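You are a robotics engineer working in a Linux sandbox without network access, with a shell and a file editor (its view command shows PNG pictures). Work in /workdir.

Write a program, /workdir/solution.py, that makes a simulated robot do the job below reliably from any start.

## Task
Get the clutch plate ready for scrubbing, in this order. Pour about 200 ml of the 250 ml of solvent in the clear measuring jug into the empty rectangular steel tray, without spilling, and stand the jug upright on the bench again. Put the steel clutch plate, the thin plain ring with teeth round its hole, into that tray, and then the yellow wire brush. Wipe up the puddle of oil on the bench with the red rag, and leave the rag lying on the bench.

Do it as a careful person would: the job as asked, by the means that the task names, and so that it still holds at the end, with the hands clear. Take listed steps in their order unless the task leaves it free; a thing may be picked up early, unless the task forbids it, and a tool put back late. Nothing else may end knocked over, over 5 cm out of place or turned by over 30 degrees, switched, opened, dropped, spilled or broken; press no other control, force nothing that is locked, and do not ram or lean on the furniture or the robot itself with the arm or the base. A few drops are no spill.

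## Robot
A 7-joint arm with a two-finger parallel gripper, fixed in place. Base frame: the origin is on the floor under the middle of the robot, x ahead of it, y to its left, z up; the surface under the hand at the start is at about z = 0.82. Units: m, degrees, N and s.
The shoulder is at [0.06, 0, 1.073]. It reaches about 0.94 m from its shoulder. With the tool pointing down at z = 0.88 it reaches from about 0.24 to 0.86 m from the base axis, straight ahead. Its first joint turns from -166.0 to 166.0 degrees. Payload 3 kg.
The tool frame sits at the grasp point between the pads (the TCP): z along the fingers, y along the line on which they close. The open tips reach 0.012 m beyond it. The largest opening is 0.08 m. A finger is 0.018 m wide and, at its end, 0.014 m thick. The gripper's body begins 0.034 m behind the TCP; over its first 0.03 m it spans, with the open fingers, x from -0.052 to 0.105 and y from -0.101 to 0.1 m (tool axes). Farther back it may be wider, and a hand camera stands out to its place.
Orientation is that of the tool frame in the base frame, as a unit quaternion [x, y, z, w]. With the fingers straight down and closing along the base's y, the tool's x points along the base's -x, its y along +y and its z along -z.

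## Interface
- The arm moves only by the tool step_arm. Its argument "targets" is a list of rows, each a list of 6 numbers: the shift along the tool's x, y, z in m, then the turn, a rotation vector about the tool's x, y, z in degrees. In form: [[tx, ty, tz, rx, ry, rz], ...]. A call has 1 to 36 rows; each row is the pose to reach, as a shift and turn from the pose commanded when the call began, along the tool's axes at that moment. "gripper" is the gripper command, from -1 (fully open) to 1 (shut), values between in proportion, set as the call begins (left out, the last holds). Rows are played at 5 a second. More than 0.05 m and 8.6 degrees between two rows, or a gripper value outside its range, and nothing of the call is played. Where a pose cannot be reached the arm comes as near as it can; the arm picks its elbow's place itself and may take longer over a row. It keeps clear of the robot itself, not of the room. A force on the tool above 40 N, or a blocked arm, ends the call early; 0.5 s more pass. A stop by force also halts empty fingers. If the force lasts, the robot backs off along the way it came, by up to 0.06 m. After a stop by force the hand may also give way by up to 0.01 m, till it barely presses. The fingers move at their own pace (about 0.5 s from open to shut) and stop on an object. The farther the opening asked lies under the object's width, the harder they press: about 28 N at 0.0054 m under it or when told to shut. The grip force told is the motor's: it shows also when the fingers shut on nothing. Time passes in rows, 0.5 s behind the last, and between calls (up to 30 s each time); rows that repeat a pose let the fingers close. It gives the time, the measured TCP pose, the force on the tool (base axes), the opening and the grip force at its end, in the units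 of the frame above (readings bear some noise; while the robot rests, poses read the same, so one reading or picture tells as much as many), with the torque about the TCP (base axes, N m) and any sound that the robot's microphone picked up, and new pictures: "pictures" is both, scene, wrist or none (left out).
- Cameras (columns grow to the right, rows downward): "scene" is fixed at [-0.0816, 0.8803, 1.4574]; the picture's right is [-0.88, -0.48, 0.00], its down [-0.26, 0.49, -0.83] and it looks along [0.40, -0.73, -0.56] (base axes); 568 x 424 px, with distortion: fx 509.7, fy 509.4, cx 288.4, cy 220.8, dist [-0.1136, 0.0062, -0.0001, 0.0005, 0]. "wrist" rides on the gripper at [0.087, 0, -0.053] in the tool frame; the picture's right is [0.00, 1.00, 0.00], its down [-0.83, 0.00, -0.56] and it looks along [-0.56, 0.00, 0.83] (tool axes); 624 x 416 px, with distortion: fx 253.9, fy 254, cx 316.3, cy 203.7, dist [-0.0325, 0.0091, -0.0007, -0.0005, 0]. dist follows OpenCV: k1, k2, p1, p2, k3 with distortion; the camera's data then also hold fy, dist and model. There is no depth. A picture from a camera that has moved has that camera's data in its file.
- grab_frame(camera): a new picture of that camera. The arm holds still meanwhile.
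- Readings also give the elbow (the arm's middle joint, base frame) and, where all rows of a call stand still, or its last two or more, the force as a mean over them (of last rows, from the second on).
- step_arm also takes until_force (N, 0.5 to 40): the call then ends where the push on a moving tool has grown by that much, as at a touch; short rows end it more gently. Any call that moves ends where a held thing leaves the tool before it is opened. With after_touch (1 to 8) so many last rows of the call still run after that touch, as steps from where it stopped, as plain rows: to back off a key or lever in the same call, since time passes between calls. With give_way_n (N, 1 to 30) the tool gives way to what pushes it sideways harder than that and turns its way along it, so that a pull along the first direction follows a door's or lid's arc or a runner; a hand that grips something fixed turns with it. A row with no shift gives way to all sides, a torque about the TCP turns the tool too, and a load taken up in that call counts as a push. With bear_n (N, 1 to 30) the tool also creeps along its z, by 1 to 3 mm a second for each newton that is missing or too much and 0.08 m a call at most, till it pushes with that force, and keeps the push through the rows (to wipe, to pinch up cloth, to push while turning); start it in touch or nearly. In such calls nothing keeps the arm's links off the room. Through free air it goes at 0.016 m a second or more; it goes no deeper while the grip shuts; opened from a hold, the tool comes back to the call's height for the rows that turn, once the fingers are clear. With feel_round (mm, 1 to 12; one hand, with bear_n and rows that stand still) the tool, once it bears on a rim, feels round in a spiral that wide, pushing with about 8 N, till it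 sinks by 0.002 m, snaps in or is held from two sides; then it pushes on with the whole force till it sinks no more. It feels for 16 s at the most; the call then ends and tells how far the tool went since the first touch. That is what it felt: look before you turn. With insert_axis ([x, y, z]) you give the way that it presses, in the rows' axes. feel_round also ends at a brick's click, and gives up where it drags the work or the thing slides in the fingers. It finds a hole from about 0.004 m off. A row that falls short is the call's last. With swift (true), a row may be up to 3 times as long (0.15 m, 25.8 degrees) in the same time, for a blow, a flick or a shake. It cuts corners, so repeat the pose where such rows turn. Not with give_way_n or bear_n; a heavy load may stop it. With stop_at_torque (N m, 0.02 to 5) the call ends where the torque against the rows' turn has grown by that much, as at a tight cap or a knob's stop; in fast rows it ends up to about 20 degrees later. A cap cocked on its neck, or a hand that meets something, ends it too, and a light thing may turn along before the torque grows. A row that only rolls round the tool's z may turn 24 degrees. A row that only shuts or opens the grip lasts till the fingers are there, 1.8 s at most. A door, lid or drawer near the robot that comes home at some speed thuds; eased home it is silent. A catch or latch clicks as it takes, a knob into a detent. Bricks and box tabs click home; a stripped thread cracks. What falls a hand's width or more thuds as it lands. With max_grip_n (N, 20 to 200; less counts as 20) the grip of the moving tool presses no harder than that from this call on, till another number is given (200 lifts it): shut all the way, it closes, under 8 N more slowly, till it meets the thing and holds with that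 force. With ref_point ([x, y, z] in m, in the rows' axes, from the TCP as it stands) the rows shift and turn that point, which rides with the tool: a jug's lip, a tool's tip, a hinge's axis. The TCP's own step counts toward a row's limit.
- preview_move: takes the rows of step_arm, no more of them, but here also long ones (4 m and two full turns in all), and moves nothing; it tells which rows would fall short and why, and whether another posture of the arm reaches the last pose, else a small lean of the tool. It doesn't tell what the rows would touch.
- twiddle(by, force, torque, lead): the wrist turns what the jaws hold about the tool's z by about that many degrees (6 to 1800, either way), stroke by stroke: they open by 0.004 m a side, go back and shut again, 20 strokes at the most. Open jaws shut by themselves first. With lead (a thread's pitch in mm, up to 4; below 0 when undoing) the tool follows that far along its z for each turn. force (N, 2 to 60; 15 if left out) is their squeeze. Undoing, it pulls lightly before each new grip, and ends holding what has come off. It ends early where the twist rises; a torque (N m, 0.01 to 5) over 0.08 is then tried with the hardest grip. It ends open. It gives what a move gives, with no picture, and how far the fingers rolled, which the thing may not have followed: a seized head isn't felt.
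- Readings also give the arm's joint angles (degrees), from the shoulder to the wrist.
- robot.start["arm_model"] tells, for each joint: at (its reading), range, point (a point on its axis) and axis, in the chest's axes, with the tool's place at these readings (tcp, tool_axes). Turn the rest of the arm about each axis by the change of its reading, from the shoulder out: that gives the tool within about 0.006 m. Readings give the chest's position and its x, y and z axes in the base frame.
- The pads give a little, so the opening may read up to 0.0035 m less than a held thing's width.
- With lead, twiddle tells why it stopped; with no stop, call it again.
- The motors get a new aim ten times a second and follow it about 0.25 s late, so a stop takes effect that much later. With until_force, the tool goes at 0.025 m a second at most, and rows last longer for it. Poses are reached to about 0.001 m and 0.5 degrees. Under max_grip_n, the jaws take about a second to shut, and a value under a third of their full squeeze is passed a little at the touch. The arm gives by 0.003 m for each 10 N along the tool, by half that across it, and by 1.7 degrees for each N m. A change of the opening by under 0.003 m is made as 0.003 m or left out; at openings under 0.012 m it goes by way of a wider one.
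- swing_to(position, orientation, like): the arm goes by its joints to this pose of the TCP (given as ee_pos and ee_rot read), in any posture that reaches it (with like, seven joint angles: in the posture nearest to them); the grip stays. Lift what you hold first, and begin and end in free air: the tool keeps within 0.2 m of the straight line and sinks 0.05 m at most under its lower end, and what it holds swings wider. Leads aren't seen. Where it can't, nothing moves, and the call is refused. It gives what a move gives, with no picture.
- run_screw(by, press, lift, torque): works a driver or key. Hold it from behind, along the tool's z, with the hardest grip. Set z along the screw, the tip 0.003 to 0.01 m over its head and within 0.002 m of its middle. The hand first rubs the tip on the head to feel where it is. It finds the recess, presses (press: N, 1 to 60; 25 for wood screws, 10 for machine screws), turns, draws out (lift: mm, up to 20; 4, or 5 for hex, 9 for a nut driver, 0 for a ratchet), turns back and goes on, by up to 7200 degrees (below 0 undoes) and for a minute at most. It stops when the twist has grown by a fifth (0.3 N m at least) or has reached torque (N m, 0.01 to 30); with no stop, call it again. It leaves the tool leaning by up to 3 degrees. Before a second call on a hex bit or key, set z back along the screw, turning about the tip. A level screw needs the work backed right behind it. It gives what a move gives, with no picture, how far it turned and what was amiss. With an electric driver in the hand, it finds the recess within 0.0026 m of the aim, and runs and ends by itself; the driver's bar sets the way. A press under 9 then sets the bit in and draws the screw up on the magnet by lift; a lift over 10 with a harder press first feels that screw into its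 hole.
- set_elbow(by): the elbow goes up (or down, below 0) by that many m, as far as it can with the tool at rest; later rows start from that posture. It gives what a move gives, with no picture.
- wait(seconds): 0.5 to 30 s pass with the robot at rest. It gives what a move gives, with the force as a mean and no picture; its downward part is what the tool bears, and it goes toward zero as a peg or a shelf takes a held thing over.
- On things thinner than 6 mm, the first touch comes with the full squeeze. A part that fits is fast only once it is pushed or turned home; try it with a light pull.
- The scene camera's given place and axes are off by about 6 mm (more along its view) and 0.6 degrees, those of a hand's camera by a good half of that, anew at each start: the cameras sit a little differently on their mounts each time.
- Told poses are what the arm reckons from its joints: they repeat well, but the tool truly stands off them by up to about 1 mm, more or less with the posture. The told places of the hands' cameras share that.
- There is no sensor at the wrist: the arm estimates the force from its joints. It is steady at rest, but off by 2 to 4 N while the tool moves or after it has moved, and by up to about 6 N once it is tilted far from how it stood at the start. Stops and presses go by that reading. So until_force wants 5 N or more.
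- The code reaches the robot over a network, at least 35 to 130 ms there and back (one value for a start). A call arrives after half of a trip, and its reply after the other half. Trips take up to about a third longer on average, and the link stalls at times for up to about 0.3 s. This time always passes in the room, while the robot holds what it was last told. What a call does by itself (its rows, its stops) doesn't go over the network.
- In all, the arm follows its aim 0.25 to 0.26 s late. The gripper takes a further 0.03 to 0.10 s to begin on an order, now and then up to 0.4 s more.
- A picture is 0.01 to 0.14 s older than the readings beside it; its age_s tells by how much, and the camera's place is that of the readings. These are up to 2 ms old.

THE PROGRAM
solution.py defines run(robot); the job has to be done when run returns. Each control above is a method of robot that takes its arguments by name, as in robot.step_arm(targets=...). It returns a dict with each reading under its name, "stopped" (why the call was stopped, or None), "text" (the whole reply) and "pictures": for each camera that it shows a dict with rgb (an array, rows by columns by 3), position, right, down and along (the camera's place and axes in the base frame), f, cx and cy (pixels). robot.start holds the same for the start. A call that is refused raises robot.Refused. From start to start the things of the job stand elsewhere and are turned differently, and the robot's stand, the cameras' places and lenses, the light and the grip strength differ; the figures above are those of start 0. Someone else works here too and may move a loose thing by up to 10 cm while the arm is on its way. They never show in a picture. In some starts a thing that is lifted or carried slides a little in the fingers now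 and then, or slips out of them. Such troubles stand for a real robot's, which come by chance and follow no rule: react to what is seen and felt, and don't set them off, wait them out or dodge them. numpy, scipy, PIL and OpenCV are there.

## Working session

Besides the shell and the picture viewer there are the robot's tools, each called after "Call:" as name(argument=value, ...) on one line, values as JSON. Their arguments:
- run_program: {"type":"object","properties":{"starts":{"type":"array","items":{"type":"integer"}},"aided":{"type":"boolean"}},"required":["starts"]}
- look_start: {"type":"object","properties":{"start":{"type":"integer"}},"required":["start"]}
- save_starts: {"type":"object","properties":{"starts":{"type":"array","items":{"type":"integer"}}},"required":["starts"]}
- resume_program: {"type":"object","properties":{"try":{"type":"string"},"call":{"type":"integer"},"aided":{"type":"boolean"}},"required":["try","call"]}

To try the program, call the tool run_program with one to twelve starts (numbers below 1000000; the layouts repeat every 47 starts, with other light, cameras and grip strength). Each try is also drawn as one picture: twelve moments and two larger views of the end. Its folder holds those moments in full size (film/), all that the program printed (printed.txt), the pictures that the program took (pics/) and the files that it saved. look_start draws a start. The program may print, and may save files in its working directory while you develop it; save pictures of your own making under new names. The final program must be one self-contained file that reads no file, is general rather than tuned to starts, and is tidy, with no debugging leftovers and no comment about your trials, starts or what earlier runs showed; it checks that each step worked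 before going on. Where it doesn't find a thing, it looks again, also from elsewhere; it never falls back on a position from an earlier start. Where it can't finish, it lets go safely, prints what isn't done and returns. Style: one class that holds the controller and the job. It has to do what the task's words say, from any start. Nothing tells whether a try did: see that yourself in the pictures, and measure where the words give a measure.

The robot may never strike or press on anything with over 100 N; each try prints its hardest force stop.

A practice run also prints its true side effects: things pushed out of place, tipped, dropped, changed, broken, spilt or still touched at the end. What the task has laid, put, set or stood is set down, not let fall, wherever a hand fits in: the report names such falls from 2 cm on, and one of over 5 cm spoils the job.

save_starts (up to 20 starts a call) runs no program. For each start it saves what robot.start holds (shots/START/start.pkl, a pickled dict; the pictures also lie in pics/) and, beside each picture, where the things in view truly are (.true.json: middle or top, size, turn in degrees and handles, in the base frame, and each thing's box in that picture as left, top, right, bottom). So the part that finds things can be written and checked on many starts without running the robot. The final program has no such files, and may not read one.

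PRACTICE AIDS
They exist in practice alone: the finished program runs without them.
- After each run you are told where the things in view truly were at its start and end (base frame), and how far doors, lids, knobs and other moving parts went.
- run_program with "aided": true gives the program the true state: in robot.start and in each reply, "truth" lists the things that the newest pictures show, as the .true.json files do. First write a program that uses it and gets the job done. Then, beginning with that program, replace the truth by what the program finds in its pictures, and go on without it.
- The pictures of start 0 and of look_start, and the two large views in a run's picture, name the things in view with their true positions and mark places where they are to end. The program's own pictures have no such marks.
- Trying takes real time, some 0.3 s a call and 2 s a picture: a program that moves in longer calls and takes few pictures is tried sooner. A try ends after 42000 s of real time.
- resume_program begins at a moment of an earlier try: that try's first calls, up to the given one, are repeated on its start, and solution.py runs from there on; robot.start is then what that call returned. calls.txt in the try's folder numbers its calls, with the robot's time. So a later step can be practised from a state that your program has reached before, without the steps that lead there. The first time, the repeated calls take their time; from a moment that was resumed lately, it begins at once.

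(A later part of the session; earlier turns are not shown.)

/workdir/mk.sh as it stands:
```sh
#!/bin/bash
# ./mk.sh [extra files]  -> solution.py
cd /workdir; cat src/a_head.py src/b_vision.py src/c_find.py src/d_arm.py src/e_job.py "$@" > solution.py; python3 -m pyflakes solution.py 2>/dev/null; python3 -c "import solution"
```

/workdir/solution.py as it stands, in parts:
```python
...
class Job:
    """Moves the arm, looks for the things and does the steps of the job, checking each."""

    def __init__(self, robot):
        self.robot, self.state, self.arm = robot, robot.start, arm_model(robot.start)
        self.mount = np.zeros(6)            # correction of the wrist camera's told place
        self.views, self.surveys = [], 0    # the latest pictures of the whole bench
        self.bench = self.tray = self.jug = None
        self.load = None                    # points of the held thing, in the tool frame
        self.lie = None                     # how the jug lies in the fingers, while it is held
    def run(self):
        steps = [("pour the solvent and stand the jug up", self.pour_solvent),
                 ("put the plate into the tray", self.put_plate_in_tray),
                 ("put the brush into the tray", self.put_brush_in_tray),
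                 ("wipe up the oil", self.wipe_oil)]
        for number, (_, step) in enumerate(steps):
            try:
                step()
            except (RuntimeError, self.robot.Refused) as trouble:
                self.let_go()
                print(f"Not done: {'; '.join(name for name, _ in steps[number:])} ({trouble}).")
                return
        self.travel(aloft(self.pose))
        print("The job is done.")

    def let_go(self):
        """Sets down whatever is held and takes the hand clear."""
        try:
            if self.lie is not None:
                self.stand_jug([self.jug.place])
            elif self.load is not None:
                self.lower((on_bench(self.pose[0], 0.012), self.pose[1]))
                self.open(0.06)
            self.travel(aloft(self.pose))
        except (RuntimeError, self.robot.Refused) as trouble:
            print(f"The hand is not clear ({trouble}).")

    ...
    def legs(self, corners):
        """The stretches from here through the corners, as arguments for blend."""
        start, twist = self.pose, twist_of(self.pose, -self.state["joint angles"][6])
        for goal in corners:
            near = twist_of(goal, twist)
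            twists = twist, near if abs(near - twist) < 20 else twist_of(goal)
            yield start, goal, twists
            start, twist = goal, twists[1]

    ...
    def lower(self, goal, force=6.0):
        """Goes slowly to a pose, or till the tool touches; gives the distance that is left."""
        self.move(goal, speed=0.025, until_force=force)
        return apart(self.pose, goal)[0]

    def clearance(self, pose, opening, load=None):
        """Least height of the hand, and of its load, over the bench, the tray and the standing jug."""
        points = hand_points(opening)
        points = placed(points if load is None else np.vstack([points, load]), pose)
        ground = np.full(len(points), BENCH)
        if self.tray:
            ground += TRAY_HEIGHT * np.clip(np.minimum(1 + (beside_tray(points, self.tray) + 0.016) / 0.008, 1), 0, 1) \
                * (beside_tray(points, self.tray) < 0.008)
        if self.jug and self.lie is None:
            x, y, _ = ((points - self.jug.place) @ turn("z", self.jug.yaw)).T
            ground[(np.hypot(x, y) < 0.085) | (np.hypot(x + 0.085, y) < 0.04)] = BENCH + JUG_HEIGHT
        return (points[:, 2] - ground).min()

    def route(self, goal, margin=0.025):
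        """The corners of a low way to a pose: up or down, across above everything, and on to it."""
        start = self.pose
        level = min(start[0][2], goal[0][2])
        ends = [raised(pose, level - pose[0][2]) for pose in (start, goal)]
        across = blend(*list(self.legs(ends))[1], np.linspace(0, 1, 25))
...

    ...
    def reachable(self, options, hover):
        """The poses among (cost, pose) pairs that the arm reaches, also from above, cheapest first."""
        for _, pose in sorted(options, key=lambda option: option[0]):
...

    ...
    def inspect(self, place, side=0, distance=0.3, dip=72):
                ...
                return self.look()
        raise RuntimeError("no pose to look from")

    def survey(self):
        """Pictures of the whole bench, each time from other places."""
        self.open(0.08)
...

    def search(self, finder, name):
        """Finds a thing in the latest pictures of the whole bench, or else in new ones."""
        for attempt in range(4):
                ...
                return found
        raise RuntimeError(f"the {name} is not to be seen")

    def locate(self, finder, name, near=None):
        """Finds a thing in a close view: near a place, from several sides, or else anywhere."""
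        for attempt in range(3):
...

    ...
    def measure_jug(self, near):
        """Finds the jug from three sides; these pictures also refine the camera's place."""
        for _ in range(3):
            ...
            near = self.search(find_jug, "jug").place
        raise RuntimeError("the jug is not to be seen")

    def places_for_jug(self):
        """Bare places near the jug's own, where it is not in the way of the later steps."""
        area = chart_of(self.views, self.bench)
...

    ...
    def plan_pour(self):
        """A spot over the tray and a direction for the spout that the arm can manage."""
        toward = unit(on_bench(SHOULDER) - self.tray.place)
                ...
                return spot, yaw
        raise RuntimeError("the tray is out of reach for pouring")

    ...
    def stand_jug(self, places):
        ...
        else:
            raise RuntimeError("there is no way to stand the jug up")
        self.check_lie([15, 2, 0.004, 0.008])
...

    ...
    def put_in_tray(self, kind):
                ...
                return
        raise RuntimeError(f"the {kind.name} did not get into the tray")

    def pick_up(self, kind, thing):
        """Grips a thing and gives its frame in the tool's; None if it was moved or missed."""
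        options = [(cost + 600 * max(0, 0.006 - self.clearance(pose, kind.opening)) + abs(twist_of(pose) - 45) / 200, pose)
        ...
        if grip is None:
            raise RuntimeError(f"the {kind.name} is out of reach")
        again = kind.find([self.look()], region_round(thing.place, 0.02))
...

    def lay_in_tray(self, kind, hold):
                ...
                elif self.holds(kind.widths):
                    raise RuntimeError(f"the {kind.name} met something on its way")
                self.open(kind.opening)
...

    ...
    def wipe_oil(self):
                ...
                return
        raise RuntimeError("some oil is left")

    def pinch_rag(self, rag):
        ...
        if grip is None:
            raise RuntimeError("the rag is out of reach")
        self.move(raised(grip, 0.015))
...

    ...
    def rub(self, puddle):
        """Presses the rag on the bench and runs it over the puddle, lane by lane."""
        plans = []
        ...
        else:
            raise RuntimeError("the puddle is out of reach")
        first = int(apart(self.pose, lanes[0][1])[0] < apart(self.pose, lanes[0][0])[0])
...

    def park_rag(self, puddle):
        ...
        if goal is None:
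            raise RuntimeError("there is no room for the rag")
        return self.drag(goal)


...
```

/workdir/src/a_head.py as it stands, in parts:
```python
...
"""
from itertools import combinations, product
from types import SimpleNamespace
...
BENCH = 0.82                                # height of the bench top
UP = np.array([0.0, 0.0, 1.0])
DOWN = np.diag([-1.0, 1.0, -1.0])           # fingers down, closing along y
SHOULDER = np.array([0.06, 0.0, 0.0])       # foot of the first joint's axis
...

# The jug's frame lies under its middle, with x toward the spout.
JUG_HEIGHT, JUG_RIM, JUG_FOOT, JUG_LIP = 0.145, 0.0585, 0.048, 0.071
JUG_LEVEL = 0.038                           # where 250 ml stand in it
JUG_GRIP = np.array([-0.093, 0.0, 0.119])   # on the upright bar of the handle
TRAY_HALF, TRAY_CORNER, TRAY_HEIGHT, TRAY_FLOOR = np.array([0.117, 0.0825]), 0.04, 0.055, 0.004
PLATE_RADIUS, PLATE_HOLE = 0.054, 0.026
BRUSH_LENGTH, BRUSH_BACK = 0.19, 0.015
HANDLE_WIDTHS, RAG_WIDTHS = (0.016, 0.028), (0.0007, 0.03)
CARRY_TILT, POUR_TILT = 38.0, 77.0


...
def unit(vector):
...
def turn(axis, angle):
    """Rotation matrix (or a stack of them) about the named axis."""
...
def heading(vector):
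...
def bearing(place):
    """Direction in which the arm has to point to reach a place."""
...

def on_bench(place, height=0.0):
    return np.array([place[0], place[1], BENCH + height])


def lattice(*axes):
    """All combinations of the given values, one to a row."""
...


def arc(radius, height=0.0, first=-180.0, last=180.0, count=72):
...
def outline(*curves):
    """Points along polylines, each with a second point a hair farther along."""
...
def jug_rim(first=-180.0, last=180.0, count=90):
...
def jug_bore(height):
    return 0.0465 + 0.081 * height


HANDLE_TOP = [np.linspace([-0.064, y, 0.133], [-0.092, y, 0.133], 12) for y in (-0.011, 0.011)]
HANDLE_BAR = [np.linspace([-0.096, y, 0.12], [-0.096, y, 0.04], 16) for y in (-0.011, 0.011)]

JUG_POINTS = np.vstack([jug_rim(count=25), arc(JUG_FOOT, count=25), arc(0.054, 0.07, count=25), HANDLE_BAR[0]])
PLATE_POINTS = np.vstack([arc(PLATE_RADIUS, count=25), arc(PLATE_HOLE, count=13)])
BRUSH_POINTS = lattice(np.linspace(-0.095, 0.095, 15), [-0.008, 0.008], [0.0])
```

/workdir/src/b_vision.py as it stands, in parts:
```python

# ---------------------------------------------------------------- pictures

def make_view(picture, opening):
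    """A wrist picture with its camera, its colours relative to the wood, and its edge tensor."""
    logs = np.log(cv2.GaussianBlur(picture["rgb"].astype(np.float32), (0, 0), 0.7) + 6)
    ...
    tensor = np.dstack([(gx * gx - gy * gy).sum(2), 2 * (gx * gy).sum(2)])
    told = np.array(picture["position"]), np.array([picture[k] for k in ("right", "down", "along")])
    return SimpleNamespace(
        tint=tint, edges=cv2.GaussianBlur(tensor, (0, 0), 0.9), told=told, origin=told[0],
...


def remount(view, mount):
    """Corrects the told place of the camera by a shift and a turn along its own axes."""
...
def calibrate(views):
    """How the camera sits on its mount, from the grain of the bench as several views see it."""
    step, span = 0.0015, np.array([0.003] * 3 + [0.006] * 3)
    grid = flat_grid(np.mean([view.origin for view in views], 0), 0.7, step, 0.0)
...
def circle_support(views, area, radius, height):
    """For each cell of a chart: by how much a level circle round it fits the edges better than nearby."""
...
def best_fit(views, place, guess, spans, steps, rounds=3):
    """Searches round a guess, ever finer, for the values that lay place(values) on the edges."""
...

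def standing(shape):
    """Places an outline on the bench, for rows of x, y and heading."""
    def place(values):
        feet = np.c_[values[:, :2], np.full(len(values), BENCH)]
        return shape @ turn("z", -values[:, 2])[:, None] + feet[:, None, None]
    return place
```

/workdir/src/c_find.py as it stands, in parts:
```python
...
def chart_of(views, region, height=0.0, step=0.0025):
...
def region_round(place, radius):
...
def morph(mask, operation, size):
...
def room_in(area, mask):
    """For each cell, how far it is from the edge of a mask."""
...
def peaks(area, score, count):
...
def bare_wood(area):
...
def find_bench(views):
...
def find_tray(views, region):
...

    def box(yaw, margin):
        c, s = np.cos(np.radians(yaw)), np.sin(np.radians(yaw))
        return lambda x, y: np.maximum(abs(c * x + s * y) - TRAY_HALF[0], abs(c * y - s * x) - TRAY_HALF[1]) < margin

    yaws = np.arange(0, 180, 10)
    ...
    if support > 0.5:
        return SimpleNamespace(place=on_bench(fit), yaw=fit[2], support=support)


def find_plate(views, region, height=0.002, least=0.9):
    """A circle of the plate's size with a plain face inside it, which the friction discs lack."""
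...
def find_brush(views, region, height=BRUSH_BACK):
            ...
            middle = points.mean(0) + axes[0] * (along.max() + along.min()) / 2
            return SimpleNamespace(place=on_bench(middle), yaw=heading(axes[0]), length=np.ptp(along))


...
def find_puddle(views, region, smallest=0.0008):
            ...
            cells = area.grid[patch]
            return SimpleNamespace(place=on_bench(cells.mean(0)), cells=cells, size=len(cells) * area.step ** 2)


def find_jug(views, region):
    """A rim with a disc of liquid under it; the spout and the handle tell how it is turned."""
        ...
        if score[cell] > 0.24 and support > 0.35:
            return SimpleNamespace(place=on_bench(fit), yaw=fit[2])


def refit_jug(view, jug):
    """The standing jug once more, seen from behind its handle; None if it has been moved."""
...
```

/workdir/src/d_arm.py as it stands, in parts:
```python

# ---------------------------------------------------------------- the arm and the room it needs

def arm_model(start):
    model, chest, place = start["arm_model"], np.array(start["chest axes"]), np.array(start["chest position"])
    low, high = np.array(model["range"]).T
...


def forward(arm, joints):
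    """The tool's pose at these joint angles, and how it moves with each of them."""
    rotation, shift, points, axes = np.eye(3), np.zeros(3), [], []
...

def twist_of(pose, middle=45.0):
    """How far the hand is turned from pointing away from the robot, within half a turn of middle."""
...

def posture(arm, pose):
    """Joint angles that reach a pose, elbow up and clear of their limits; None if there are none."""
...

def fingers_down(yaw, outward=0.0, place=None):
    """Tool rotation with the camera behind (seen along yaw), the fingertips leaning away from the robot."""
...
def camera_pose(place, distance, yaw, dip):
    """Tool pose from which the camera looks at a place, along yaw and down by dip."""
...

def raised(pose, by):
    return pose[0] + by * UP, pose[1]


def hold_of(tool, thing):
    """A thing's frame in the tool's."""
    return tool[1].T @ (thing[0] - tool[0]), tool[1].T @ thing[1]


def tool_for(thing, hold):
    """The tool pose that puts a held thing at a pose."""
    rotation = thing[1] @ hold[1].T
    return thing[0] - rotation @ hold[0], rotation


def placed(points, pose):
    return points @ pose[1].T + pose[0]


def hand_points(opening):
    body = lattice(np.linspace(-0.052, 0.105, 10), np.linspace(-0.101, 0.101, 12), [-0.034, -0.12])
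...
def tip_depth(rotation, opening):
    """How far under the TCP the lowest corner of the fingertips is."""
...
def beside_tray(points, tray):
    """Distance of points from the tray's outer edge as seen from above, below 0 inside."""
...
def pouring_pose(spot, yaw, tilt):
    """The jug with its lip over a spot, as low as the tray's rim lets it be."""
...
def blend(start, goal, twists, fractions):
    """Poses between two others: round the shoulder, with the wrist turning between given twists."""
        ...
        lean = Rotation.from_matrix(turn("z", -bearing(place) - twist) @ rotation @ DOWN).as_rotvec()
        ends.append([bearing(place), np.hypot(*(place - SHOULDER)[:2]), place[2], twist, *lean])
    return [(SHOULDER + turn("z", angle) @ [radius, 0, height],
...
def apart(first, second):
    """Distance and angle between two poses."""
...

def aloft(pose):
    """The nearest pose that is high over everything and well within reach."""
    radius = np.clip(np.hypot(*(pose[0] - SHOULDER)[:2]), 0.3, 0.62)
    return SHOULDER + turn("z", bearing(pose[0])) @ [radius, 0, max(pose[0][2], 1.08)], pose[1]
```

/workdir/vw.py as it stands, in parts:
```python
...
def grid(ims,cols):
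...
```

```bash
cd /workdir && cp -r src src_v1 && python3 - <<'E'
import re
def sub(path, old, new):
    s=open(path).read(); assert s.count(old)==1,(path,old[:60],s.count(old)); open(path,'w').write(s.replace(old,new))
def cut(path, first, last, new):
    s=open(path).read(); i=s.index(first); j=s.index(last,i) if last else len(s); open(path,'w').write(s[:i]+new+s[j:])

A='src/a_head.py'
cut(A,'# The jug\'s frame','\n\n# ------','''# The jug's frame lies under its middle, with x toward the spout.
JUG_HEIGHT, JUG_RIM, JUG_FOOT, JUG_LIP = 0.145, 0.0585, 0.048, 0.071
JUG_GRIP = np.array([-0.093, 0.0, 0.119])   # on the upright bar of the handle
FILL, PORTION, TOLERANCE = 250.0, 200.0, 22.0       # ml
CARRY_TILT = 38.0                           # well short of where the full jug begins to pour
TRAY_HALF, TRAY_CORNER, TRAY_HEIGHT, TRAY_FLOOR = np.array([0.117, 0.0825]), 0.04, 0.055, 0.004
PLATE_RADIUS, PLATE_HOLE = 0.054, 0.026
BRUSH_LENGTH, BRUSH_BACK = 0.19, 0.015
HANDLE_WIDTHS, RAG_WIDTHS = (0.016, 0.028), (0.0007, 0.03)
''')
sub(A,'''    return 0.0465 + 0.081 * height
''','''    return 0.0465 + 0.081 * height


def jug_level(amount):
    """The height at which so many ml stand in the upright jug."""
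    return 0.0045 + amount / 7550


def jug_tilt(amount):
    """The tilt at which the jug keeps so many ml and no more."""
    return 82.2 - amount / 11
''')
sub(A,'''for y in (-0.011, 0.011)]

JUG_POINTS''','''for y in (-0.011, 0.011)]
HANDLE_TIP = arc(0.011, 0, 90, 270, 24)[:, ::-1] + [-0.096, 0, 0.039]
JUG_IN_HAND = outline(HANDLE_TIP, arc(JUG_FOOT, 0.001, 105, 255, 48), *[side[6::2] for side in HANDLE_BAR])

JUG_POINTS''')
sub(A,'''def lattice(''','''def raised(pose, by):
    return pose[0] + by * UP, pose[1]


def placed(points, pose):
    return points @ pose[1].T + pose[0]


def hold_of(tool, thing):
    """A thing's frame in the tool's."""
    return tool[1].T @ (thing[0] - tool[0]), tool[1].T @ thing[1]


def tool_for(thing, hold):
    """The tool pose that puts a held thing at a pose."""
    rotation = thing[1] @ hold[1].T
    return thing[0] - rotation @ hold[0], rotation


def lattice(''')

B='src/b_vision.py'
sub(B,'''def make_view(picture, opening):
    """A wrist picture with its camera, its colours relative to the wood, and its edge tensor."""''','''def make_view(picture, camera, opening):
    """A wrist picture with its camera's pose, its colours relative to the wood, and its edge tensor."""''')
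sub(B,'''    told = np.array(picture["position"]), np.array([picture[k] for k in ("right", "down", "along")])
''','''    told = camera[0], camera[1].T
''')
sub(B,'np.array([0.003] * 3 + [0.006] * 3)','np.array([0.004] * 3 + [0.006] * 3)')
cut(B,'def standing(',None,'''def standing(shape):
    """Places an outline on the bench, for rows of x, y and heading."""
    def place(values):
        feet = np.c_[values[:, :2], np.full(len(values), BENCH)]
        return shape @ turn("z", -values[:, 2])[:, None] + feet[:, None, None]
    return place
''')

C='src/c_find.py'
sub(C,'''        return lambda x, y: np.maximum(abs(c * x + s * y) - TRAY_HALF[0], abs(c * y - s * x) - TRAY_HALF[1]) < margin
''','''        long, wide = TRAY_HALF + margin
        return lambda x, y: (abs(c * x + s * y) < long) & (abs(c * y - s * x) < wide)
''')
sub(C,'yaw=fit[2], support=support)\n\n\ndef find_plate','yaw=fit[2])\n\n\ndef find_plate')
sub(C,', length=np.ptp(along))',')')
sub(C,', size=len(cells) * area.step ** 2)',')')
cut(C,'def find_jug(',None,'''def find_jug(views, region, amount):
    """A rim with a disc of liquid under it; the spout and the handle tell how it is turned."""
    level = jug_level(amount)
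    area = chart_of(views, region, level, 0.002)
    liquid = circle_support(views, area, jug_bore(level), level)
    score = circle_support(views, area, JUG_RIM, JUG_HEIGHT) + 0.5 * cv2.dilate(liquid, np.ones((3, 3)))
    for cell in peaks(area, score, 1):
        fit, _ = best_fit(views, standing(outline(arc(JUG_RIM, JUG_HEIGHT))), [*area.grid[cell][:2], 0],
                          [0.004, 0.004, 0], [0.001, 0.001, 1], 2)
        fit, _ = best_fit(views, standing(outline(jug_rim(-40, 40, 30), *HANDLE_TOP)), fit,
                          [0, 0, 180], [1, 1, 1.5], 1)
        fit, support = best_fit(views, standing(outline(jug_rim(), *HANDLE_TOP)), fit,
                                [0.002, 0.002, 4], [0.001, 0.001, 1])
        if score[cell] > 0.24 and support > 0.35:
            return SimpleNamespace(place=on_bench(fit), yaw=fit[2])


def refit_jug(view, jug):
    """The standing jug once more, seen from behind its handle; None if it has been moved."""
    shape = outline(jug_rim(), HANDLE_TIP, *HANDLE_TOP, *HANDLE_BAR, arc(JUG_FOOT, 0.001, 110, 250, 30))
    fit, support = best_fit([view], standing(shape), [*jug.place[:2], jug.yaw], [0.006, 0.006, 5], [0.001, 0.001, 1])
    if support > 0.36:
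        return SimpleNamespace(place=on_bench(fit), yaw=fit[2])


def amount_in_jug(view, jug, least, most):
    """The ml in the standing jug, from where the edge of the liquid lies over the jug's foot."""
    foot = outline(arc(JUG_FOOT, 0.001, 115, 245, 30))
    edge = outline(arc(1.0, 0, -60, 60, 20), arc(1.0, 0, 120, 240, 20))

    def place(values):
        level = jug_level(values[:, 3, None, None, None])
        return np.concatenate([standing(part)(values) for part in (foot, edge * jug_bore(level) + level * UP)], 2)

    return best_fit([view], place, [*jug.place[:2], jug.yaw, (least + most) / 2],
                    [0.003, 0.003, 0, (most - least) / 2], [0.001, 0.001, 1, 7])[0][3]


def gripped_jug(view, tool, jug):
    """The jug's frame in the tool's, while it still stands on the bench."""
    fit, _ = best_fit([view], standing(JUG_IN_HAND), [*jug.place[:2], jug.yaw], [0.005, 0.005, 6], [0.001, 0.001, 1])
    return hold_of(tool, (on_bench(fit), turn("z", fit[2])))


def sagged_jug(view, tool, hold):
    """The jug's frame in the tool's, after it has turned between the pads under its weight."""
    def swing(values):
        return turn("y", values[..., 0]) @ turn("z", values[..., 1])

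    def place(values):
        return placed(placed(JUG_IN_HAND, hold) @ np.swapaxes(swing(values), 1, 2)[:, None], tool)

    fit, support = best_fit([view], place, [10, 0], [20, 3], [0.5, 1])
    return (swing(fit) @ hold[0], swing(fit) @ hold[1]) if support > 0.3 else hold
''')

D='src/d_arm.py'
cut(D,'def raised(','def hand_points','')
cut(D,'def posture(','def fingers_down','''def postures(arm, pose):
    """Joint angles that reach a pose clear of their limits: elbow up if possible, else swung aside."""
    low, high = arm.low + [4, 4, 4, 30, 4, 4, 8], arm.high - [4, 4, 4, 1.5, 4, 4, 8]
    cramped = abs(twist_of(pose) - 45) > 140 or radius_of(pose[0]) < 0.35
    for swivel in (0, 60, -60) if cramped else (0,):
        joints = np.clip([bearing(pose[0]) - swivel, 10, swivel, 115, 0, 70, -twist_of(pose)], low, high)
        for _ in range(40):
            tcp, tool, jacobian = forward(arm, joints)
            error = np.r_[pose[0] - tcp, 0.3 * Rotation.from_matrix(pose[1] @ tool.T).as_rotvec()]
            share, free = (2 * joints - low - high) / (high - low), np.ones(7)
            comfort = -0.2 * share ** 5 * [1, 1, 1, 0.2, 1, 1, 1] - 0.2 * share * [0, 0, 1, 0, 0, 0, 0]
            for _ in range(2):
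                inverse = (jacobian * free).T @ np.linalg.inv(jacobian * free @ jacobian.T + 1e-4 * np.eye(6))
                change = inverse @ error + (np.eye(7) - inverse @ jacobian) @ (comfort * free)
                free = free * ((abs(share) < 0.9999) | (share * change < 0))
            joints = np.clip(joints + np.degrees(change) / max(1, abs(change).max() / 0.3), low, high)
            if abs(change).max() < 0.004:
                break
        if np.linalg.norm(error) < 0.0015:
            yield joints


''')
sub(A,'''def on_bench(''','''def radius_of(place):
    """How far out the arm has to stretch to reach a place (or each of many)."""
    return np.linalg.norm((place - SHOULDER)[..., :2], axis=-1)


def on_bench(''')
sub(D,'np.hypot(*(place - SHOULDER)[:2]), place[2]','radius_of(place), place[2]')
sub(D,'np.clip(np.hypot(*(pose[0] - SHOULDER)[:2]), 0.3, 0.62)','np.clip(radius_of(pose[0]), 0.3, 0.62)')
sub(D,'''def aloft(''','''def strokes(leg, speed, spin):
    """A stretch as poses for the rows, eased at both ends, in pieces that each fit into one call."""
    probes = blend(*leg, np.linspace(0, 1, 13))
    length, angle = 12 * np.max([apart(*pair) for pair in zip(probes, probes[1:])], 0)
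    count = max(1, np.ceil(8 * max(length / speed, angle / spin)))
    pieces = int(np.ceil(count / 36))
    eased = (1 - np.cos(np.linspace(0, np.pi, 1 + int(np.ceil(count / pieces)))[1:])) / 2
    return [blend(*leg, (piece + eased) / pieces) for piece in range(pieces)]


def aloft(''')
E
cat > src/e_job.py <<'E'

# ---------------------------------------------------------------- the controller and the job

class Job:
    """Moves the arm, looks for the things and does the steps of the job, checking each."""

    def __init__(self, robot):
        self.robot, self.state, self.arm = robot, robot.start, arm_model(robot.start)
        picture = robot.start["pictures"]["wrist"]
        axes = np.transpose([picture[name] for name in ("right", "down", "along")])
        self.camera = hold_of(self.pose, (picture["position"], Rotation.from_matrix(axes).as_matrix()))
        self.mount = np.zeros(6)            # correction of the wrist camera's told place
        self.views, self.surveys = [], 0    # the latest pictures of the whole bench
        self.bench = self.tray = self.jug = None
        self.amount = FILL                  # ml in the jug
        self.load = None                    # points of the held thing, in the tool frame
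        self.jug_hold = None                # the jug's frame in the tool's, while it is held

    def run(self):
        steps = [("pour the solvent and stand the jug up", self.pour_solvent),
                 ("put the plate into the tray", self.put_plate_in_tray),
                 ("put the brush into the tray", self.put_brush_in_tray),
                 ("wipe up the oil", self.wipe_oil)]
        for number, (_, step) in enumerate(steps):
            try:
                step()
            except (RuntimeError, self.robot.Refused) as trouble:
                self.let_go()
                print(f"Not done: {'; '.join(name for name, _ in steps[number:])} ({trouble}).")
                return
        self.let_go()
        print("The job is done.")

    def let_go(self):
        """Sets down whatever is held and takes the hand clear."""
        try:
            if self.jug_hold is not None:
                self.stand_jug([self.jug.place])
            elif self.load is not None:
                self.lower((on_bench(self.pose[0], 0.012), self.pose[1]))
                self.open(0.06)
            self.travel(aloft(self.pose))
        except (RuntimeError, self.robot.Refused) as trouble:
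            print(f"The hand is not clear ({trouble}).")

    # ------------------------------------------------------------ moving

    @property
    def pose(self):
        return np.array(self.state["ee_pos"]), Rotation.from_quat(self.state["ee_rot"]).as_matrix()

    def rows(self, poses):
        shifts = [hold_of(self.pose, pose) for pose in poses]
        return [[*shift.tolist(), *Rotation.from_matrix(rotation).as_rotvec(degrees=True).tolist()]
                for shift, rotation in shifts]

    def legs(self, corners):
        """The stretches from here through the corners, as arguments for blend."""
        start, twist = self.pose, twist_of(self.pose, -self.state["joint angles"][6])
        for goal in corners:
            near = twist_of(goal, twist)
            twists = twist, near if abs(near - twist) < 20 else twist_of(goal)
            yield start, goal, twists
            start, twist = goal, twists[1]

    def has_posture(self, *poses):
        return all(next(postures(self.arm, pose), None) is not None for pose in poses)

    def in_reach(self, *corners):
        """Whether the arm gets through the corners from the posture that it is in."""
        fractions = np.linspace(0, 1, 1 + min(6, 36 // len(corners)))[1:]
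        poses = [pose for leg in self.legs(corners) for pose in blend(*leg, fractions)]
        return "short" not in self.robot.preview_move(targets=self.rows(poses))["text"]

    def move(self, *corners, speed=0.22, spin=38.0, **options):
        """Takes the tool through the corners at these top speeds; tells whether it got there unhindered."""
        calls = [[]]
        for stroke in reversed([stroke for leg in self.legs(corners) for stroke in strokes(leg, speed, spin)]):
            if len(stroke) + len(calls[0]) > 36:
                calls.insert(0, [])
            calls[0] = stroke + calls[0]
        for poses in calls:
            self.state = self.robot.step_arm(targets=self.rows(poses), **options)
            if self.state["stopped"]:
                return False
        distance, angle = apart(self.pose, corners[-1])
        return distance < 0.012 and angle < 4

    def lower(self, goal, force=6.0):
        """Goes slowly to a pose, or till the tool touches; gives the distance that is left."""
        self.move(goal, speed=0.025, until_force=force)
        return apart(self.pose, goal)[0]

    def clearance(self, pose, opening, load=None):
        """Least height of the hand, and of its load, over the bench, the tray and the standing jug."""
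        points = hand_points(opening)
        points = placed(points if load is None else np.vstack([points, load]), pose)
        ground = np.full(len(points), BENCH)
        if self.tray:
            ground += np.interp(beside_tray(points, self.tray), [-0.024, -0.016, 0.008, 0.0081],
                                [0, TRAY_HEIGHT, TRAY_HEIGHT, 0])
        if self.jug and self.jug_hold is None:
            x, y, _ = ((points - self.jug.place) @ turn("z", self.jug.yaw)).T
            ground[(np.hypot(x, y) < 0.085) | (np.hypot(x + 0.085, y) < 0.04)] = BENCH + JUG_HEIGHT
        return (points[:, 2] - ground).min()

    def route(self, goal, margin=0.025):
        """The corners of a low way to a pose: up or down, across above everything, and on to it."""
        level = min(self.pose[0][2], goal[0][2])
        ends = [raised(pose, level - pose[0][2]) for pose in (self.pose, goal)]
        across = blend(*list(self.legs(ends))[1], np.linspace(0, 1, 25))
        lift = max(0, margin - min(self.clearance(pose, self.state["width"], self.load) for pose in across))
        return [raised(pose, lift) for pose in ends] + [goal]

    def travel(self, goal, *onward, **speeds):
        """Takes a low way to a pose, provided that the onward poses are in reach from there."""
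        corners = self.route(goal)
        return self.in_reach(*corners, *onward) and self.move(*corners, **speeds)

    def fly(self, goal, *onward):
        """Takes the empty hand to a pose, changing the arm's posture high above the bench if need be."""
        place, rotation = aloft(goal)
        for joints in postures(self.arm, (goal, *onward)[-1]):
            if abs(joints - self.state["joint angles"])[[0, 2, 4, 6]].max() > 45:
                self.travel(aloft(self.pose))
                with suppress(self.robot.Refused):
                    if self.pose[0][2] > 1.06:
                        self.state = self.robot.swing_to(position=place.tolist(), like=joints.tolist(),
                                                         orientation=Rotation.from_matrix(rotation).as_quat().tolist())
            if self.travel(goal, *onward):
                return True
        return False

    def open(self, opening):
        self.state = self.robot.step_arm(targets=[[0] * 6] * 3, gripper=1 - opening / 0.04)
        self.load = self.jug_hold = None

    def shut(self, **options):
        self.state = self.robot.step_arm(targets=[[0] * 6] * 5, gripper=1, **options)

    def holds(self, widths):
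        return widths[0] < self.state["width"] < widths[1]

    def reachable(self, options, hover):
        """The poses among (cost, pose) pairs that the arm reaches, also from above, cheapest first."""
        return (pose for _, pose in sorted(options, key=lambda option: option[0])
                if self.has_posture(pose, raised(pose, hover)))

    def hover_over(self, options, hover):
        """Takes the empty hand above the cheapest of such poses that it gets to, and gives that pose."""
        return next((pose for pose in islice(self.reachable(options, hover), 12)
                     if self.fly(raised(pose, hover), pose)), None)

    # ------------------------------------------------------------ looking

    def look(self):
        picture = self.robot.grab_frame(camera="wrist")["pictures"]["wrist"]
        camera = placed(self.camera[0], self.pose), self.pose[1] @ self.camera[1]
        return remount(make_view(picture, camera, self.state["width"]), self.mount)

    def inspect(self, place, side=0, distance=0.3, dip=72):
        """A view of a place, from as near to the wanted direction and distance as the arm gets."""
        for farther, aside, tipped in product((0, 0.12, 0.24), (0, 30, -30), (0, -12, 12, -24)):
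            pose = camera_pose(place, distance + farther, bearing(place) + side + aside, dip + tipped)
            if self.clearance(pose, 0.08) > 0.03 and self.fly(pose):
                return self.look()
        raise RuntimeError("no pose to look from")

    def survey(self):
        """Pictures of the whole bench, each time from other places."""
        self.open(0.08)
        angles = np.arange(-50, 71, 30) + (0, 12, -12)[self.surveys % 3]
        self.views = []
        for number, angle in enumerate(sorted(angles, reverse=bool(bearing(self.pose[0]) > 10))):
            radius, height, dip = ((0.33, 1.32, 72), (0.42, 1.29, 62))[(number + self.surveys) % 2]
            if self.fly(camera_pose(SHOULDER + turn("z", angle) @ [radius, 0, height], 0, angle, dip)):
                self.views.append(self.look())
        if not self.views:
            raise RuntimeError("no pose to look from")
        if not self.surveys:
            self.mount = calibrate(self.views)
        self.surveys += 1
        self.bench = find_bench(self.views)

    def search(self, finder, name):
        """Finds a thing in the latest pictures of the whole bench, or else in new ones."""
        for attempt in range(4):
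            if attempt or not self.views:
                self.survey()
            found = self.bench is not None and finder(self.views, self.bench)
            if found:
                return found
        raise RuntimeError(f"the {name} is not to be seen")

    def locate(self, finder, name, near=None):
        """Finds a thing in a close view: near a place, from several sides, or else anywhere."""
        for attempt in range(3):
            if attempt:
                self.survey()
            if attempt or near is None:
                near = self.search(finder, name).place
            for side in (0, 70, -70):
                found = finder([self.inspect(near, side)], region_round(near, 0.17))
                if found:
                    return found
        raise RuntimeError(f"the {name} is not to be seen")

    # ------------------------------------------------------------ pouring

    def pour_solvent(self):
        """Pours, and reads the level in the jug once it stands again; pours more if too much is left."""
        self.measure_jug()
        self.tray = self.locate(find_tray, "tray")
        places, rest, pours = self.places_for_jug(), None, 0
        for _ in range(8):
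            view = self.approach_jug()
            if view:
                if rest is None:
                    self.amount = amount_in_jug(view, self.jug, FILL - 50, FILL + 50)
                    rest = self.amount - PORTION
                else:
                    self.amount = amount_in_jug(view, self.jug, 25, self.amount + 60)
                if self.amount < rest + TOLERANCE:
                    self.move(raised(self.pose, 0.08))
                    return
                if self.take_jug() and self.pour(jug_tilt(rest) + pours):
                    pours += 1
                    if self.stand_jug(places):
                        continue
            self.open(0.08)
            self.move(raised(self.pose, max(0, 1.08 - self.pose[0][2])))
            self.measure_jug(self.jug.place)
        raise RuntimeError("the solvent could not be poured")

    def measure_jug(self, near=None):
        """Finds the jug from three sides; these pictures also refine the camera's place."""
        finder = partial(find_jug, amount=self.amount)
        for attempt in range(3):
            if attempt:
                self.survey()
            if attempt or near is None:
                near = self.search(finder, "jug").place
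            views = [self.inspect(on_bench(near, 0.07), side, 0.32, dip) for side, dip in ((0, 80), (90, 62), (-80, 62))]
            self.mount = calibrate(self.views + views)
            jug = finder(views, region_round(near, 0.17))
            if jug:
                self.jug = jug
                return
        raise RuntimeError("the jug is not to be seen")

    def places_for_jug(self):
        """Bare places near the jug's own, where it is not in the way of the later steps."""
        area = chart_of(self.views, self.bench)
        vacated = np.linalg.norm(area.grid - self.jug.place, axis=-1) < 0.08
        room = room_in(area, area.inside & morph(bare_wood(area) | vacated, cv2.MORPH_CLOSE, 3))[::8, ::8]
        places = area.grid[::8, ::8][room > 0.075]
        cost = np.linalg.norm(places - self.jug.place, axis=1) + 3 * np.maximum(0.1 - room[room > 0.075], 0)
        cost += 5 * np.maximum(abs(radius_of(places) - 0.52) - 0.14, 0)
        others = [finder(self.views, self.bench) for finder in (find_plate, find_brush, find_puddle)]
        for thing in filter(None, [self.tray, *others]):
            cost += 5 * np.maximum(0.26 - np.linalg.norm(places - thing.place, axis=1), 0)
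        return [*places[np.argsort(cost)[:3]], self.jug.place]

    def jug_grip(self, rotation=None):
        """The tool pose at the handle of the standing jug; unless told otherwise, leaning as it does now."""
        if rotation is None:
            rotation = turn("z", self.jug.yaw + 90 - heading(self.pose[1][:, 1])) @ self.pose[1]
        return placed(JUG_GRIP, (self.jug.place, turn("z", self.jug.yaw))), rotation

    def approach_jug(self):
        """Brings the open fingers just above the handle; gives the view from there, or None if the jug is gone."""
        self.open(0.07)
        options = [(abs(lean), self.jug_grip(turn("z", self.jug.yaw) @ turn("y", lean) @ DOWN))
                   for lean in (0, 5, -5, 10, -10)]
        if not self.hover_over(options, 0.1):
            raise RuntimeError("the jug's handle is out of reach")
        for height in (0.045, None):
            view = self.look()
            jug = refit_jug(view, self.jug)
            if not jug:
                return None
            self.jug = jug
            if height and not self.move(raised(self.jug_grip(), height)):
                return None
        return view

    def take_jug(self):
        if self.lower(self.jug_grip()) > 0.004:
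            return False
        self.shut()
        if not self.holds(HANDLE_WIDTHS):
            return False
        self.jug_hold = gripped_jug(self.look(), self.pose, self.jug)
        self.move(raised(self.pose, 0.08), speed=0.05)
        return self.check_jug()

    def check_jug(self):
        """Tells whether the jug is still held, and sees how far it has sagged in the fingers."""
        if not self.holds(HANDLE_WIDTHS):
            self.jug.place = on_bench(placed(self.jug_hold[0], self.pose))
            self.load = self.jug_hold = None
            return False
        self.jug_hold = sagged_jug(self.look(), self.pose, self.jug_hold)
        self.load = placed(JUG_POINTS, self.jug_hold)
        return True

    def pouring_tool(self, spot, yaw, tilt):
        return tool_for(pouring_pose(spot, yaw, tilt), self.jug_hold)

    def plan_pour(self, last_tilt):
        """A spot over the tray and a direction for the spout that the arm can manage."""
        toward = unit(on_bench(SHOULDER) - self.tray.place)
        for nearer, side in product((0, 0.03), (100, 120, 80, -90, -70, 140, 60, -110, 160, 40, -50, 180)):
            yaw = bearing(self.tray.place) + side
            spot = self.tray.place + nearer * toward - 0.015 * turn("z", yaw)[:, 0]
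            poses = [self.pouring_tool(spot, yaw, tilt) for tilt in (CARRY_TILT, 60, last_tilt + 5)]
            if self.has_posture(*poses) and self.in_reach(*self.route(poses[0]), *poses[1:]):
                return spot, yaw
        raise RuntimeError("the tray is out of reach for pouring")

    def pour(self, last_tilt):
        """Tips the jug over the tray, ever more slowly, up to a tilt; tells whether it is still held."""
        spot, yaw = self.plan_pour(last_tilt)
        there = self.travel(self.pouring_tool(spot, yaw, CARRY_TILT), speed=0.12, spin=25)
        for tilt, spin in ((50, 10), (last_tilt - 10, 5), (last_tilt - 4, 4), (last_tilt, 3)):
            if not self.check_jug():
                return False
            if not there:
                raise RuntimeError("the jug met something on its way")
            there = self.move(self.pouring_tool(spot, yaw, tilt), spin=spin)
        self.state = self.robot.wait(seconds=3)
        self.amount = FILL - PORTION
        return self.check_jug() and (self.move(self.pouring_tool(spot, yaw, CARRY_TILT), spin=20) or self.check_jug())

    def stand_jug(self, places):
        """Sets the jug down upright at the first place that can be reached; False if it is lost before."""
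        for place, side in product(places, (90, 45, 135, 0, -60, 180)):
            frame = place, turn("z", bearing(place) + side)
            above = raised(tool_for(frame, self.jug_hold), 0.03)
            if self.has_posture(above) and self.in_reach(*self.route(above)):
                break
        else:
            raise RuntimeError("there is no way to stand the jug up")
        self.move(*self.route(above), speed=0.15, spin=30)
        if not self.check_jug():
            return False
        goal = tool_for(frame, self.jug_hold)
        self.move(raised(goal, 0.015), speed=0.05, spin=10)
        self.lower(raised(goal, -0.001), 5)
        self.open(0.07)
        self.jug = SimpleNamespace(place=place, yaw=heading(frame[1][:, 0]))
        self.move(raised(self.pose, 0.05), speed=0.08)
        return True

    # ------------------------------------------------------------ the plate and the brush

    def put_plate_in_tray(self):
        def grips(plate):
            for yaw, side, outward in product(range(0, 360, 15), (-1, 1), (0, -8, 12, 24)):
                rotation = fingers_down(yaw, outward, plate.place)
                if abs(rotation[2, 1]) < 0.03:
                    place = plate.place + side * (PLATE_RADIUS + PLATE_HOLE) / 2 * rotation[:, 1]
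                    yield abs(outward) / 5, (place + tip_depth(rotation, 0.046) * UP, rotation)

        self.put_in_tray(SimpleNamespace(
            name="plate", find=find_plate, find_in_tray=partial(find_plate, height=TRAY_FLOOR + 0.002, least=0.6),
            grips=grips, opening=0.046, widths=(0.024, 0.033), press=0.003,
            points=PLATE_POINTS, yaws=range(0, 360, 15), room=np.array([0.03, 0.0, 0.0])))

    def put_brush_in_tray(self):
        def grips(brush):
            for flip, along, roll, outward in product((0, 180), (0, -0.02, 0.02), (0, -7, 7, -14, 14),
                                                      (0, -5, -10, 12, 24)):
                rotation = fingers_down(brush.yaw + flip, outward, brush.place) @ turn("x", roll)
                place = brush.place + along * turn("z", brush.yaw)[:, 0]
                cost = 40 * abs(along) + abs(roll) / 10 + abs(outward) / 5
                yield cost, (place + (tip_depth(rotation, 0.04) + 0.003) * UP, rotation)

        self.put_in_tray(SimpleNamespace(
            name="brush", find=find_brush, find_in_tray=partial(find_brush, height=TRAY_FLOOR + BRUSH_BACK),
            grips=grips, opening=0.04, widths=(0.008, 0.024), press=0.0,
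            points=BRUSH_POINTS, yaws=(0, 180), room=np.array([0.0, 0.03, 0.0])))

    def put_in_tray(self, kind):
        """Picks a thing up and lays it into the tray, anew wherever it is if it was missed or lost."""
        near = None
        for _ in range(8):
            hold = self.pick_up(kind, self.locate(kind.find, kind.name, near))
            if hold:
                self.lower_into_tray(kind, hold)
            near = on_bench(self.pose[0])
            self.open(kind.opening)
            self.move(raised(self.pose, max(0, 0.95 - self.pose[0][2])))
            self.open(0.08)
            if hold and beside_tray(near, self.tray) < 0.05 and self.is_in_tray(kind):
                return
        raise RuntimeError(f"the {kind.name} did not get into the tray")

    def pick_up(self, kind, thing):
        """Grips a thing and gives its frame in the tool's; None if it was moved or missed."""
        options = [(cost + 600 * max(0, 0.006 - self.clearance(pose, kind.opening)) + abs(twist_of(pose) - 45) / 200,
                    pose) for cost, pose in kind.grips(thing)]
        grip = self.hover_over(options, 0.11)
        if grip is None:
            raise RuntimeError(f"the {kind.name} is out of reach")
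        again = kind.find([self.look()], region_round(thing.place, 0.02))
        if not again or abs((again.yaw - thing.yaw + 90) % 180 - 90) > 8:
            return None
        grip = grip[0] + again.place - thing.place, grip[1]
        self.open(kind.opening)
        if not self.move(raised(grip, 0.025)) or self.lower(raised(grip, -kind.press)) > 0.007:
            return None
        self.shut()
        across = self.pose[1][:, 1]
        along = unit(np.cross(across, UP))
        hold = hold_of(self.pose, (again.place, np.c_[along, across, np.cross(along, across)]))
        if self.holds(kind.widths):
            self.load = placed(kind.points, hold)
            self.move(raised(self.pose, 0.03), speed=0.05)
        return hold if self.holds(kind.widths) else None

    def lower_into_tray(self, kind, hold):
        """Carries the held thing to the tray and lowers it as far as the hand fits in."""
        options, tray, away = [], turn("z", self.tray.yaw), turn("z", bearing(self.tray.place))
        for yaw, shift, outward in product(kind.yaws, (0, -0.5, 0.5, -1, 1), (0, 4, 8)):
            place = self.tray.place + tray @ (shift * kind.room) + (TRAY_FLOOR + 0.002) * UP
            pose = tool_for((place, away @ turn("y", -outward) @ away.T @ turn("z", self.tray.yaw + yaw)), hold)
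            lift = max(0.002 - self.clearance(pose, kind.opening), place[2] - placed(self.load, pose)[:, 2].min())
            cost = 100 * lift + abs(shift) / 3 + outward / 5 + abs(twist_of(pose) - 45) / 400
            options.append((cost, raised(pose, lift)))
        for pose in self.reachable(options, 0.08):
            corners = self.route(raised(pose, 0.02), 0.012)
            if self.in_reach(*corners, pose):
                if self.move(*corners, speed=0.18, spin=35):
                    self.lower(pose)
                elif self.holds(kind.widths):
                    raise RuntimeError(f"the {kind.name} met something on its way")
                return
        raise RuntimeError("the tray is out of reach")

    def is_in_tray(self, kind):
        for side in (0, 70):
            view = self.inspect(self.tray.place, side)
            self.tray = find_tray([view], region_round(self.tray.place, 0.12)) or self.tray
            thing = kind.find_in_tray([view], region_round(self.tray.place, 0.09))
            if thing and beside_tray(thing.place, self.tray) < -0.02:
                return True
        return False

    # ------------------------------------------------------------ wiping

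    def wipe_oil(self):
        """Wipes and lays the rag aside, till a close look finds no more oil."""
        self.survey()
        puddle = self.locate(find_puddle, "puddle")
        place, near, wiped = puddle.place, None, False
        for _ in range(8):
            rag = self.locate(find_rag, "rag", near)
            if wiped:
                puddle = find_puddle([self.inspect(place, 0, 0.24)], region_round(place, 0.1), 0.00005)
                if not puddle:
                    return
            wiped = self.pinch_rag(rag) and self.rub(puddle) and self.lay_rag_aside(place)
            near = on_bench(self.pose[0])
            self.open(0.08)
            self.move(raised(self.pose, 0.1))
        raise RuntimeError("some oil is left")

    def pinch_rag(self, rag):
        """Pinches up a fold well inside the rag's edges; a rag that is too far out is first drawn nearer."""
        options = []
        inside = rag.depth > min(0.055, 0.8 * rag.depth.max())
        for cell, depth in zip(rag.cells[inside][::7], rag.depth[inside][::7]):
            for twist in range(-90, 181, 30):
                pose = on_bench(cell, 0.014), fingers_down(bearing(cell) + twist)
                if radius_of(cell) < 0.81 and self.clearance(pose, 0.08) > 0.004 - 0.002:
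                    options.append((100 * max(0, 0.085 - depth) + 5 * radius_of(cell) + abs(twist) / 200, pose))
        grip = self.hover_over(options, 0.06)
        if grip is None:
            self.draw_rag_nearer(rag)
            return False
        self.move(raised(grip, 0.015))
        self.lower(raised(grip, -0.008))
        self.state = self.robot.step_arm(targets=[[0] * 6] * 3, bear_n=12)
        self.shut(bear_n=12)
        self.load = np.zeros((1, 3))
        self.move(raised(self.pose, 0.03), speed=0.04)
        return self.holds(RAG_WIDTHS)

    def draw_rag_nearer(self, rag):
        """Presses the shut fingers on the near part of the rag and slides it toward the robot."""
        def drawn(pose):
            return pose[0] + 0.14 * unit(on_bench(SHOULDER) - on_bench(pose[0])), pose[1]

        options = []
        near = (rag.depth > 0.018) & (radius_of(rag.cells) < 0.87)
        for cell, depth in zip(rag.cells[near][::3], rag.depth[near][::3]):
            for twist, outward in product(range(-90, 181, 30), (0, 10, 20)):
                rotation = fingers_down(bearing(cell) + twist, outward, cell)
                pose = on_bench(cell, 0.002 + tip_depth(rotation, 0.0)), rotation
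                if min(self.clearance(pose, 0.0), self.clearance(drawn(pose), 0.0)) > 0.004:
                    options.append((outward / 10 - 100 * depth + abs(twist) / 200, pose))
        spot = self.hover_over(options, 0.07)
        if spot is None:
            raise RuntimeError("the rag is out of reach")
        self.shut()
        self.move(raised(spot, 0.015))
        self.lower(raised(spot, -0.008))
        self.move(drawn(self.pose), speed=0.06, bear_n=8)
        self.move(raised(self.pose, 0.06))

    def drag(self, goal):
        """Pulls the rag over the bench to a pose, round the tray, and presses it down there."""
        corners = [(on_bench(pose[0], 0.045), pose[1]) for pose in (self.pose, goal)]
        way = blend(*list(self.legs(corners))[1], np.linspace(0, 1, 15))
        place, rotation = min(way, key=lambda pose: beside_tray(pose[0], self.tray))
        gap = beside_tray(place, self.tray)
        if gap < 0.045:
            corners.insert(1, (place + (0.08 - gap) * unit(on_bench(place) - self.tray.place), rotation))
        if not self.move(*corners, raised(goal, 0.012), speed=0.12, spin=30):
            return False
        self.lower(raised(goal, -0.008))
        return self.holds(RAG_WIDTHS)

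    def rub(self, puddle):
        """Presses the rag on the bench and runs it over the puddle, lane by lane."""
        plans = []
        for yaw in range(0, 360, 10):
            rotation, middle = fingers_down(yaw), on_bench(puddle.place, 0.014)
            x, y, _ = ((puddle.cells - puddle.place) @ rotation).T
            lanes = [[(middle + rotation @ [across, along, 0], rotation) for along in (y.min() - 0.03, y.max() + 0.03)]
                     for across in np.linspace(x.min(), x.max(), 13)[1:-1]]
            lanes = [lane for lane in lanes if min(self.clearance(pose, 0.0) for pose in lane) > 0.004]
            if lanes:
                plans.append((-len(lanes) + abs(twist_of(lanes[0][0])) / 100, lanes))
        lanes = next((lanes for _, lanes in sorted(plans, key=lambda plan: plan[0])
                      if self.has_posture(*lanes[0], *lanes[-1])), None)
        if lanes is None:
            raise RuntimeError("the puddle is out of reach")
        first = int(apart(self.pose, lanes[0][1])[0] < apart(self.pose, lanes[0][0])[0])
        corners = [pose for number, lane in enumerate(np.linspace(0, len(lanes) - 1, 4).round().astype(int))
                   for pose in lanes[lane][::-1 if (number + first) % 2 else 1]]
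        if not self.drag(corners[0]):
            return False
        for place, rotation in corners[1:]:
            self.move((np.r_[place[:2], self.pose[0][2]], rotation), speed=0.08, bear_n=8)
            if not self.holds(RAG_WIDTHS):
                return False
        return True

    def lay_rag_aside(self, puddle):
        """Takes the rag to a bare part of the bench, well away from where the puddle was."""
        area = chart_of(self.views, self.bench, step=0.005)
        free = morph(bare_wood(area) | (area.red > 0.1) | (area.yellow > 0), cv2.MORPH_CLOSE, 5)
        places, room = area.grid[::4, ::4].reshape(-1, 3), room_in(area, area.inside & free)[::4, ::4].ravel()
        options = []
        for place, space in zip(places[room > 0.06], room[room > 0.06]):
            pose = on_bench(place, 0.014), fingers_down(bearing(place))
            distance = np.linalg.norm(place - puddle)
            if 0.2 < distance < 0.4 and self.clearance(pose, 0.08) > 0.004 - 0.002:
                options.append((abs(distance - 0.26) + 2 * max(0, 0.15 - space), pose))
        goal = next(self.reachable(options, 0.1), None)
        if goal is None:
            raise RuntimeError("there is no room for the rag")
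        return self.drag(goal)


def run(robot):
    Job(robot).run()
E
sed -i 's/> 0.004 - 0.002/> 0.004/' src/e_job.py
sed -i 's/^from itertools import combinations, product/from contextlib import suppress\nfrom functools import partial\nfrom itertools import combinations, islice, product/' src/a_head.py
./mk.sh
```

```text
(no output)
```

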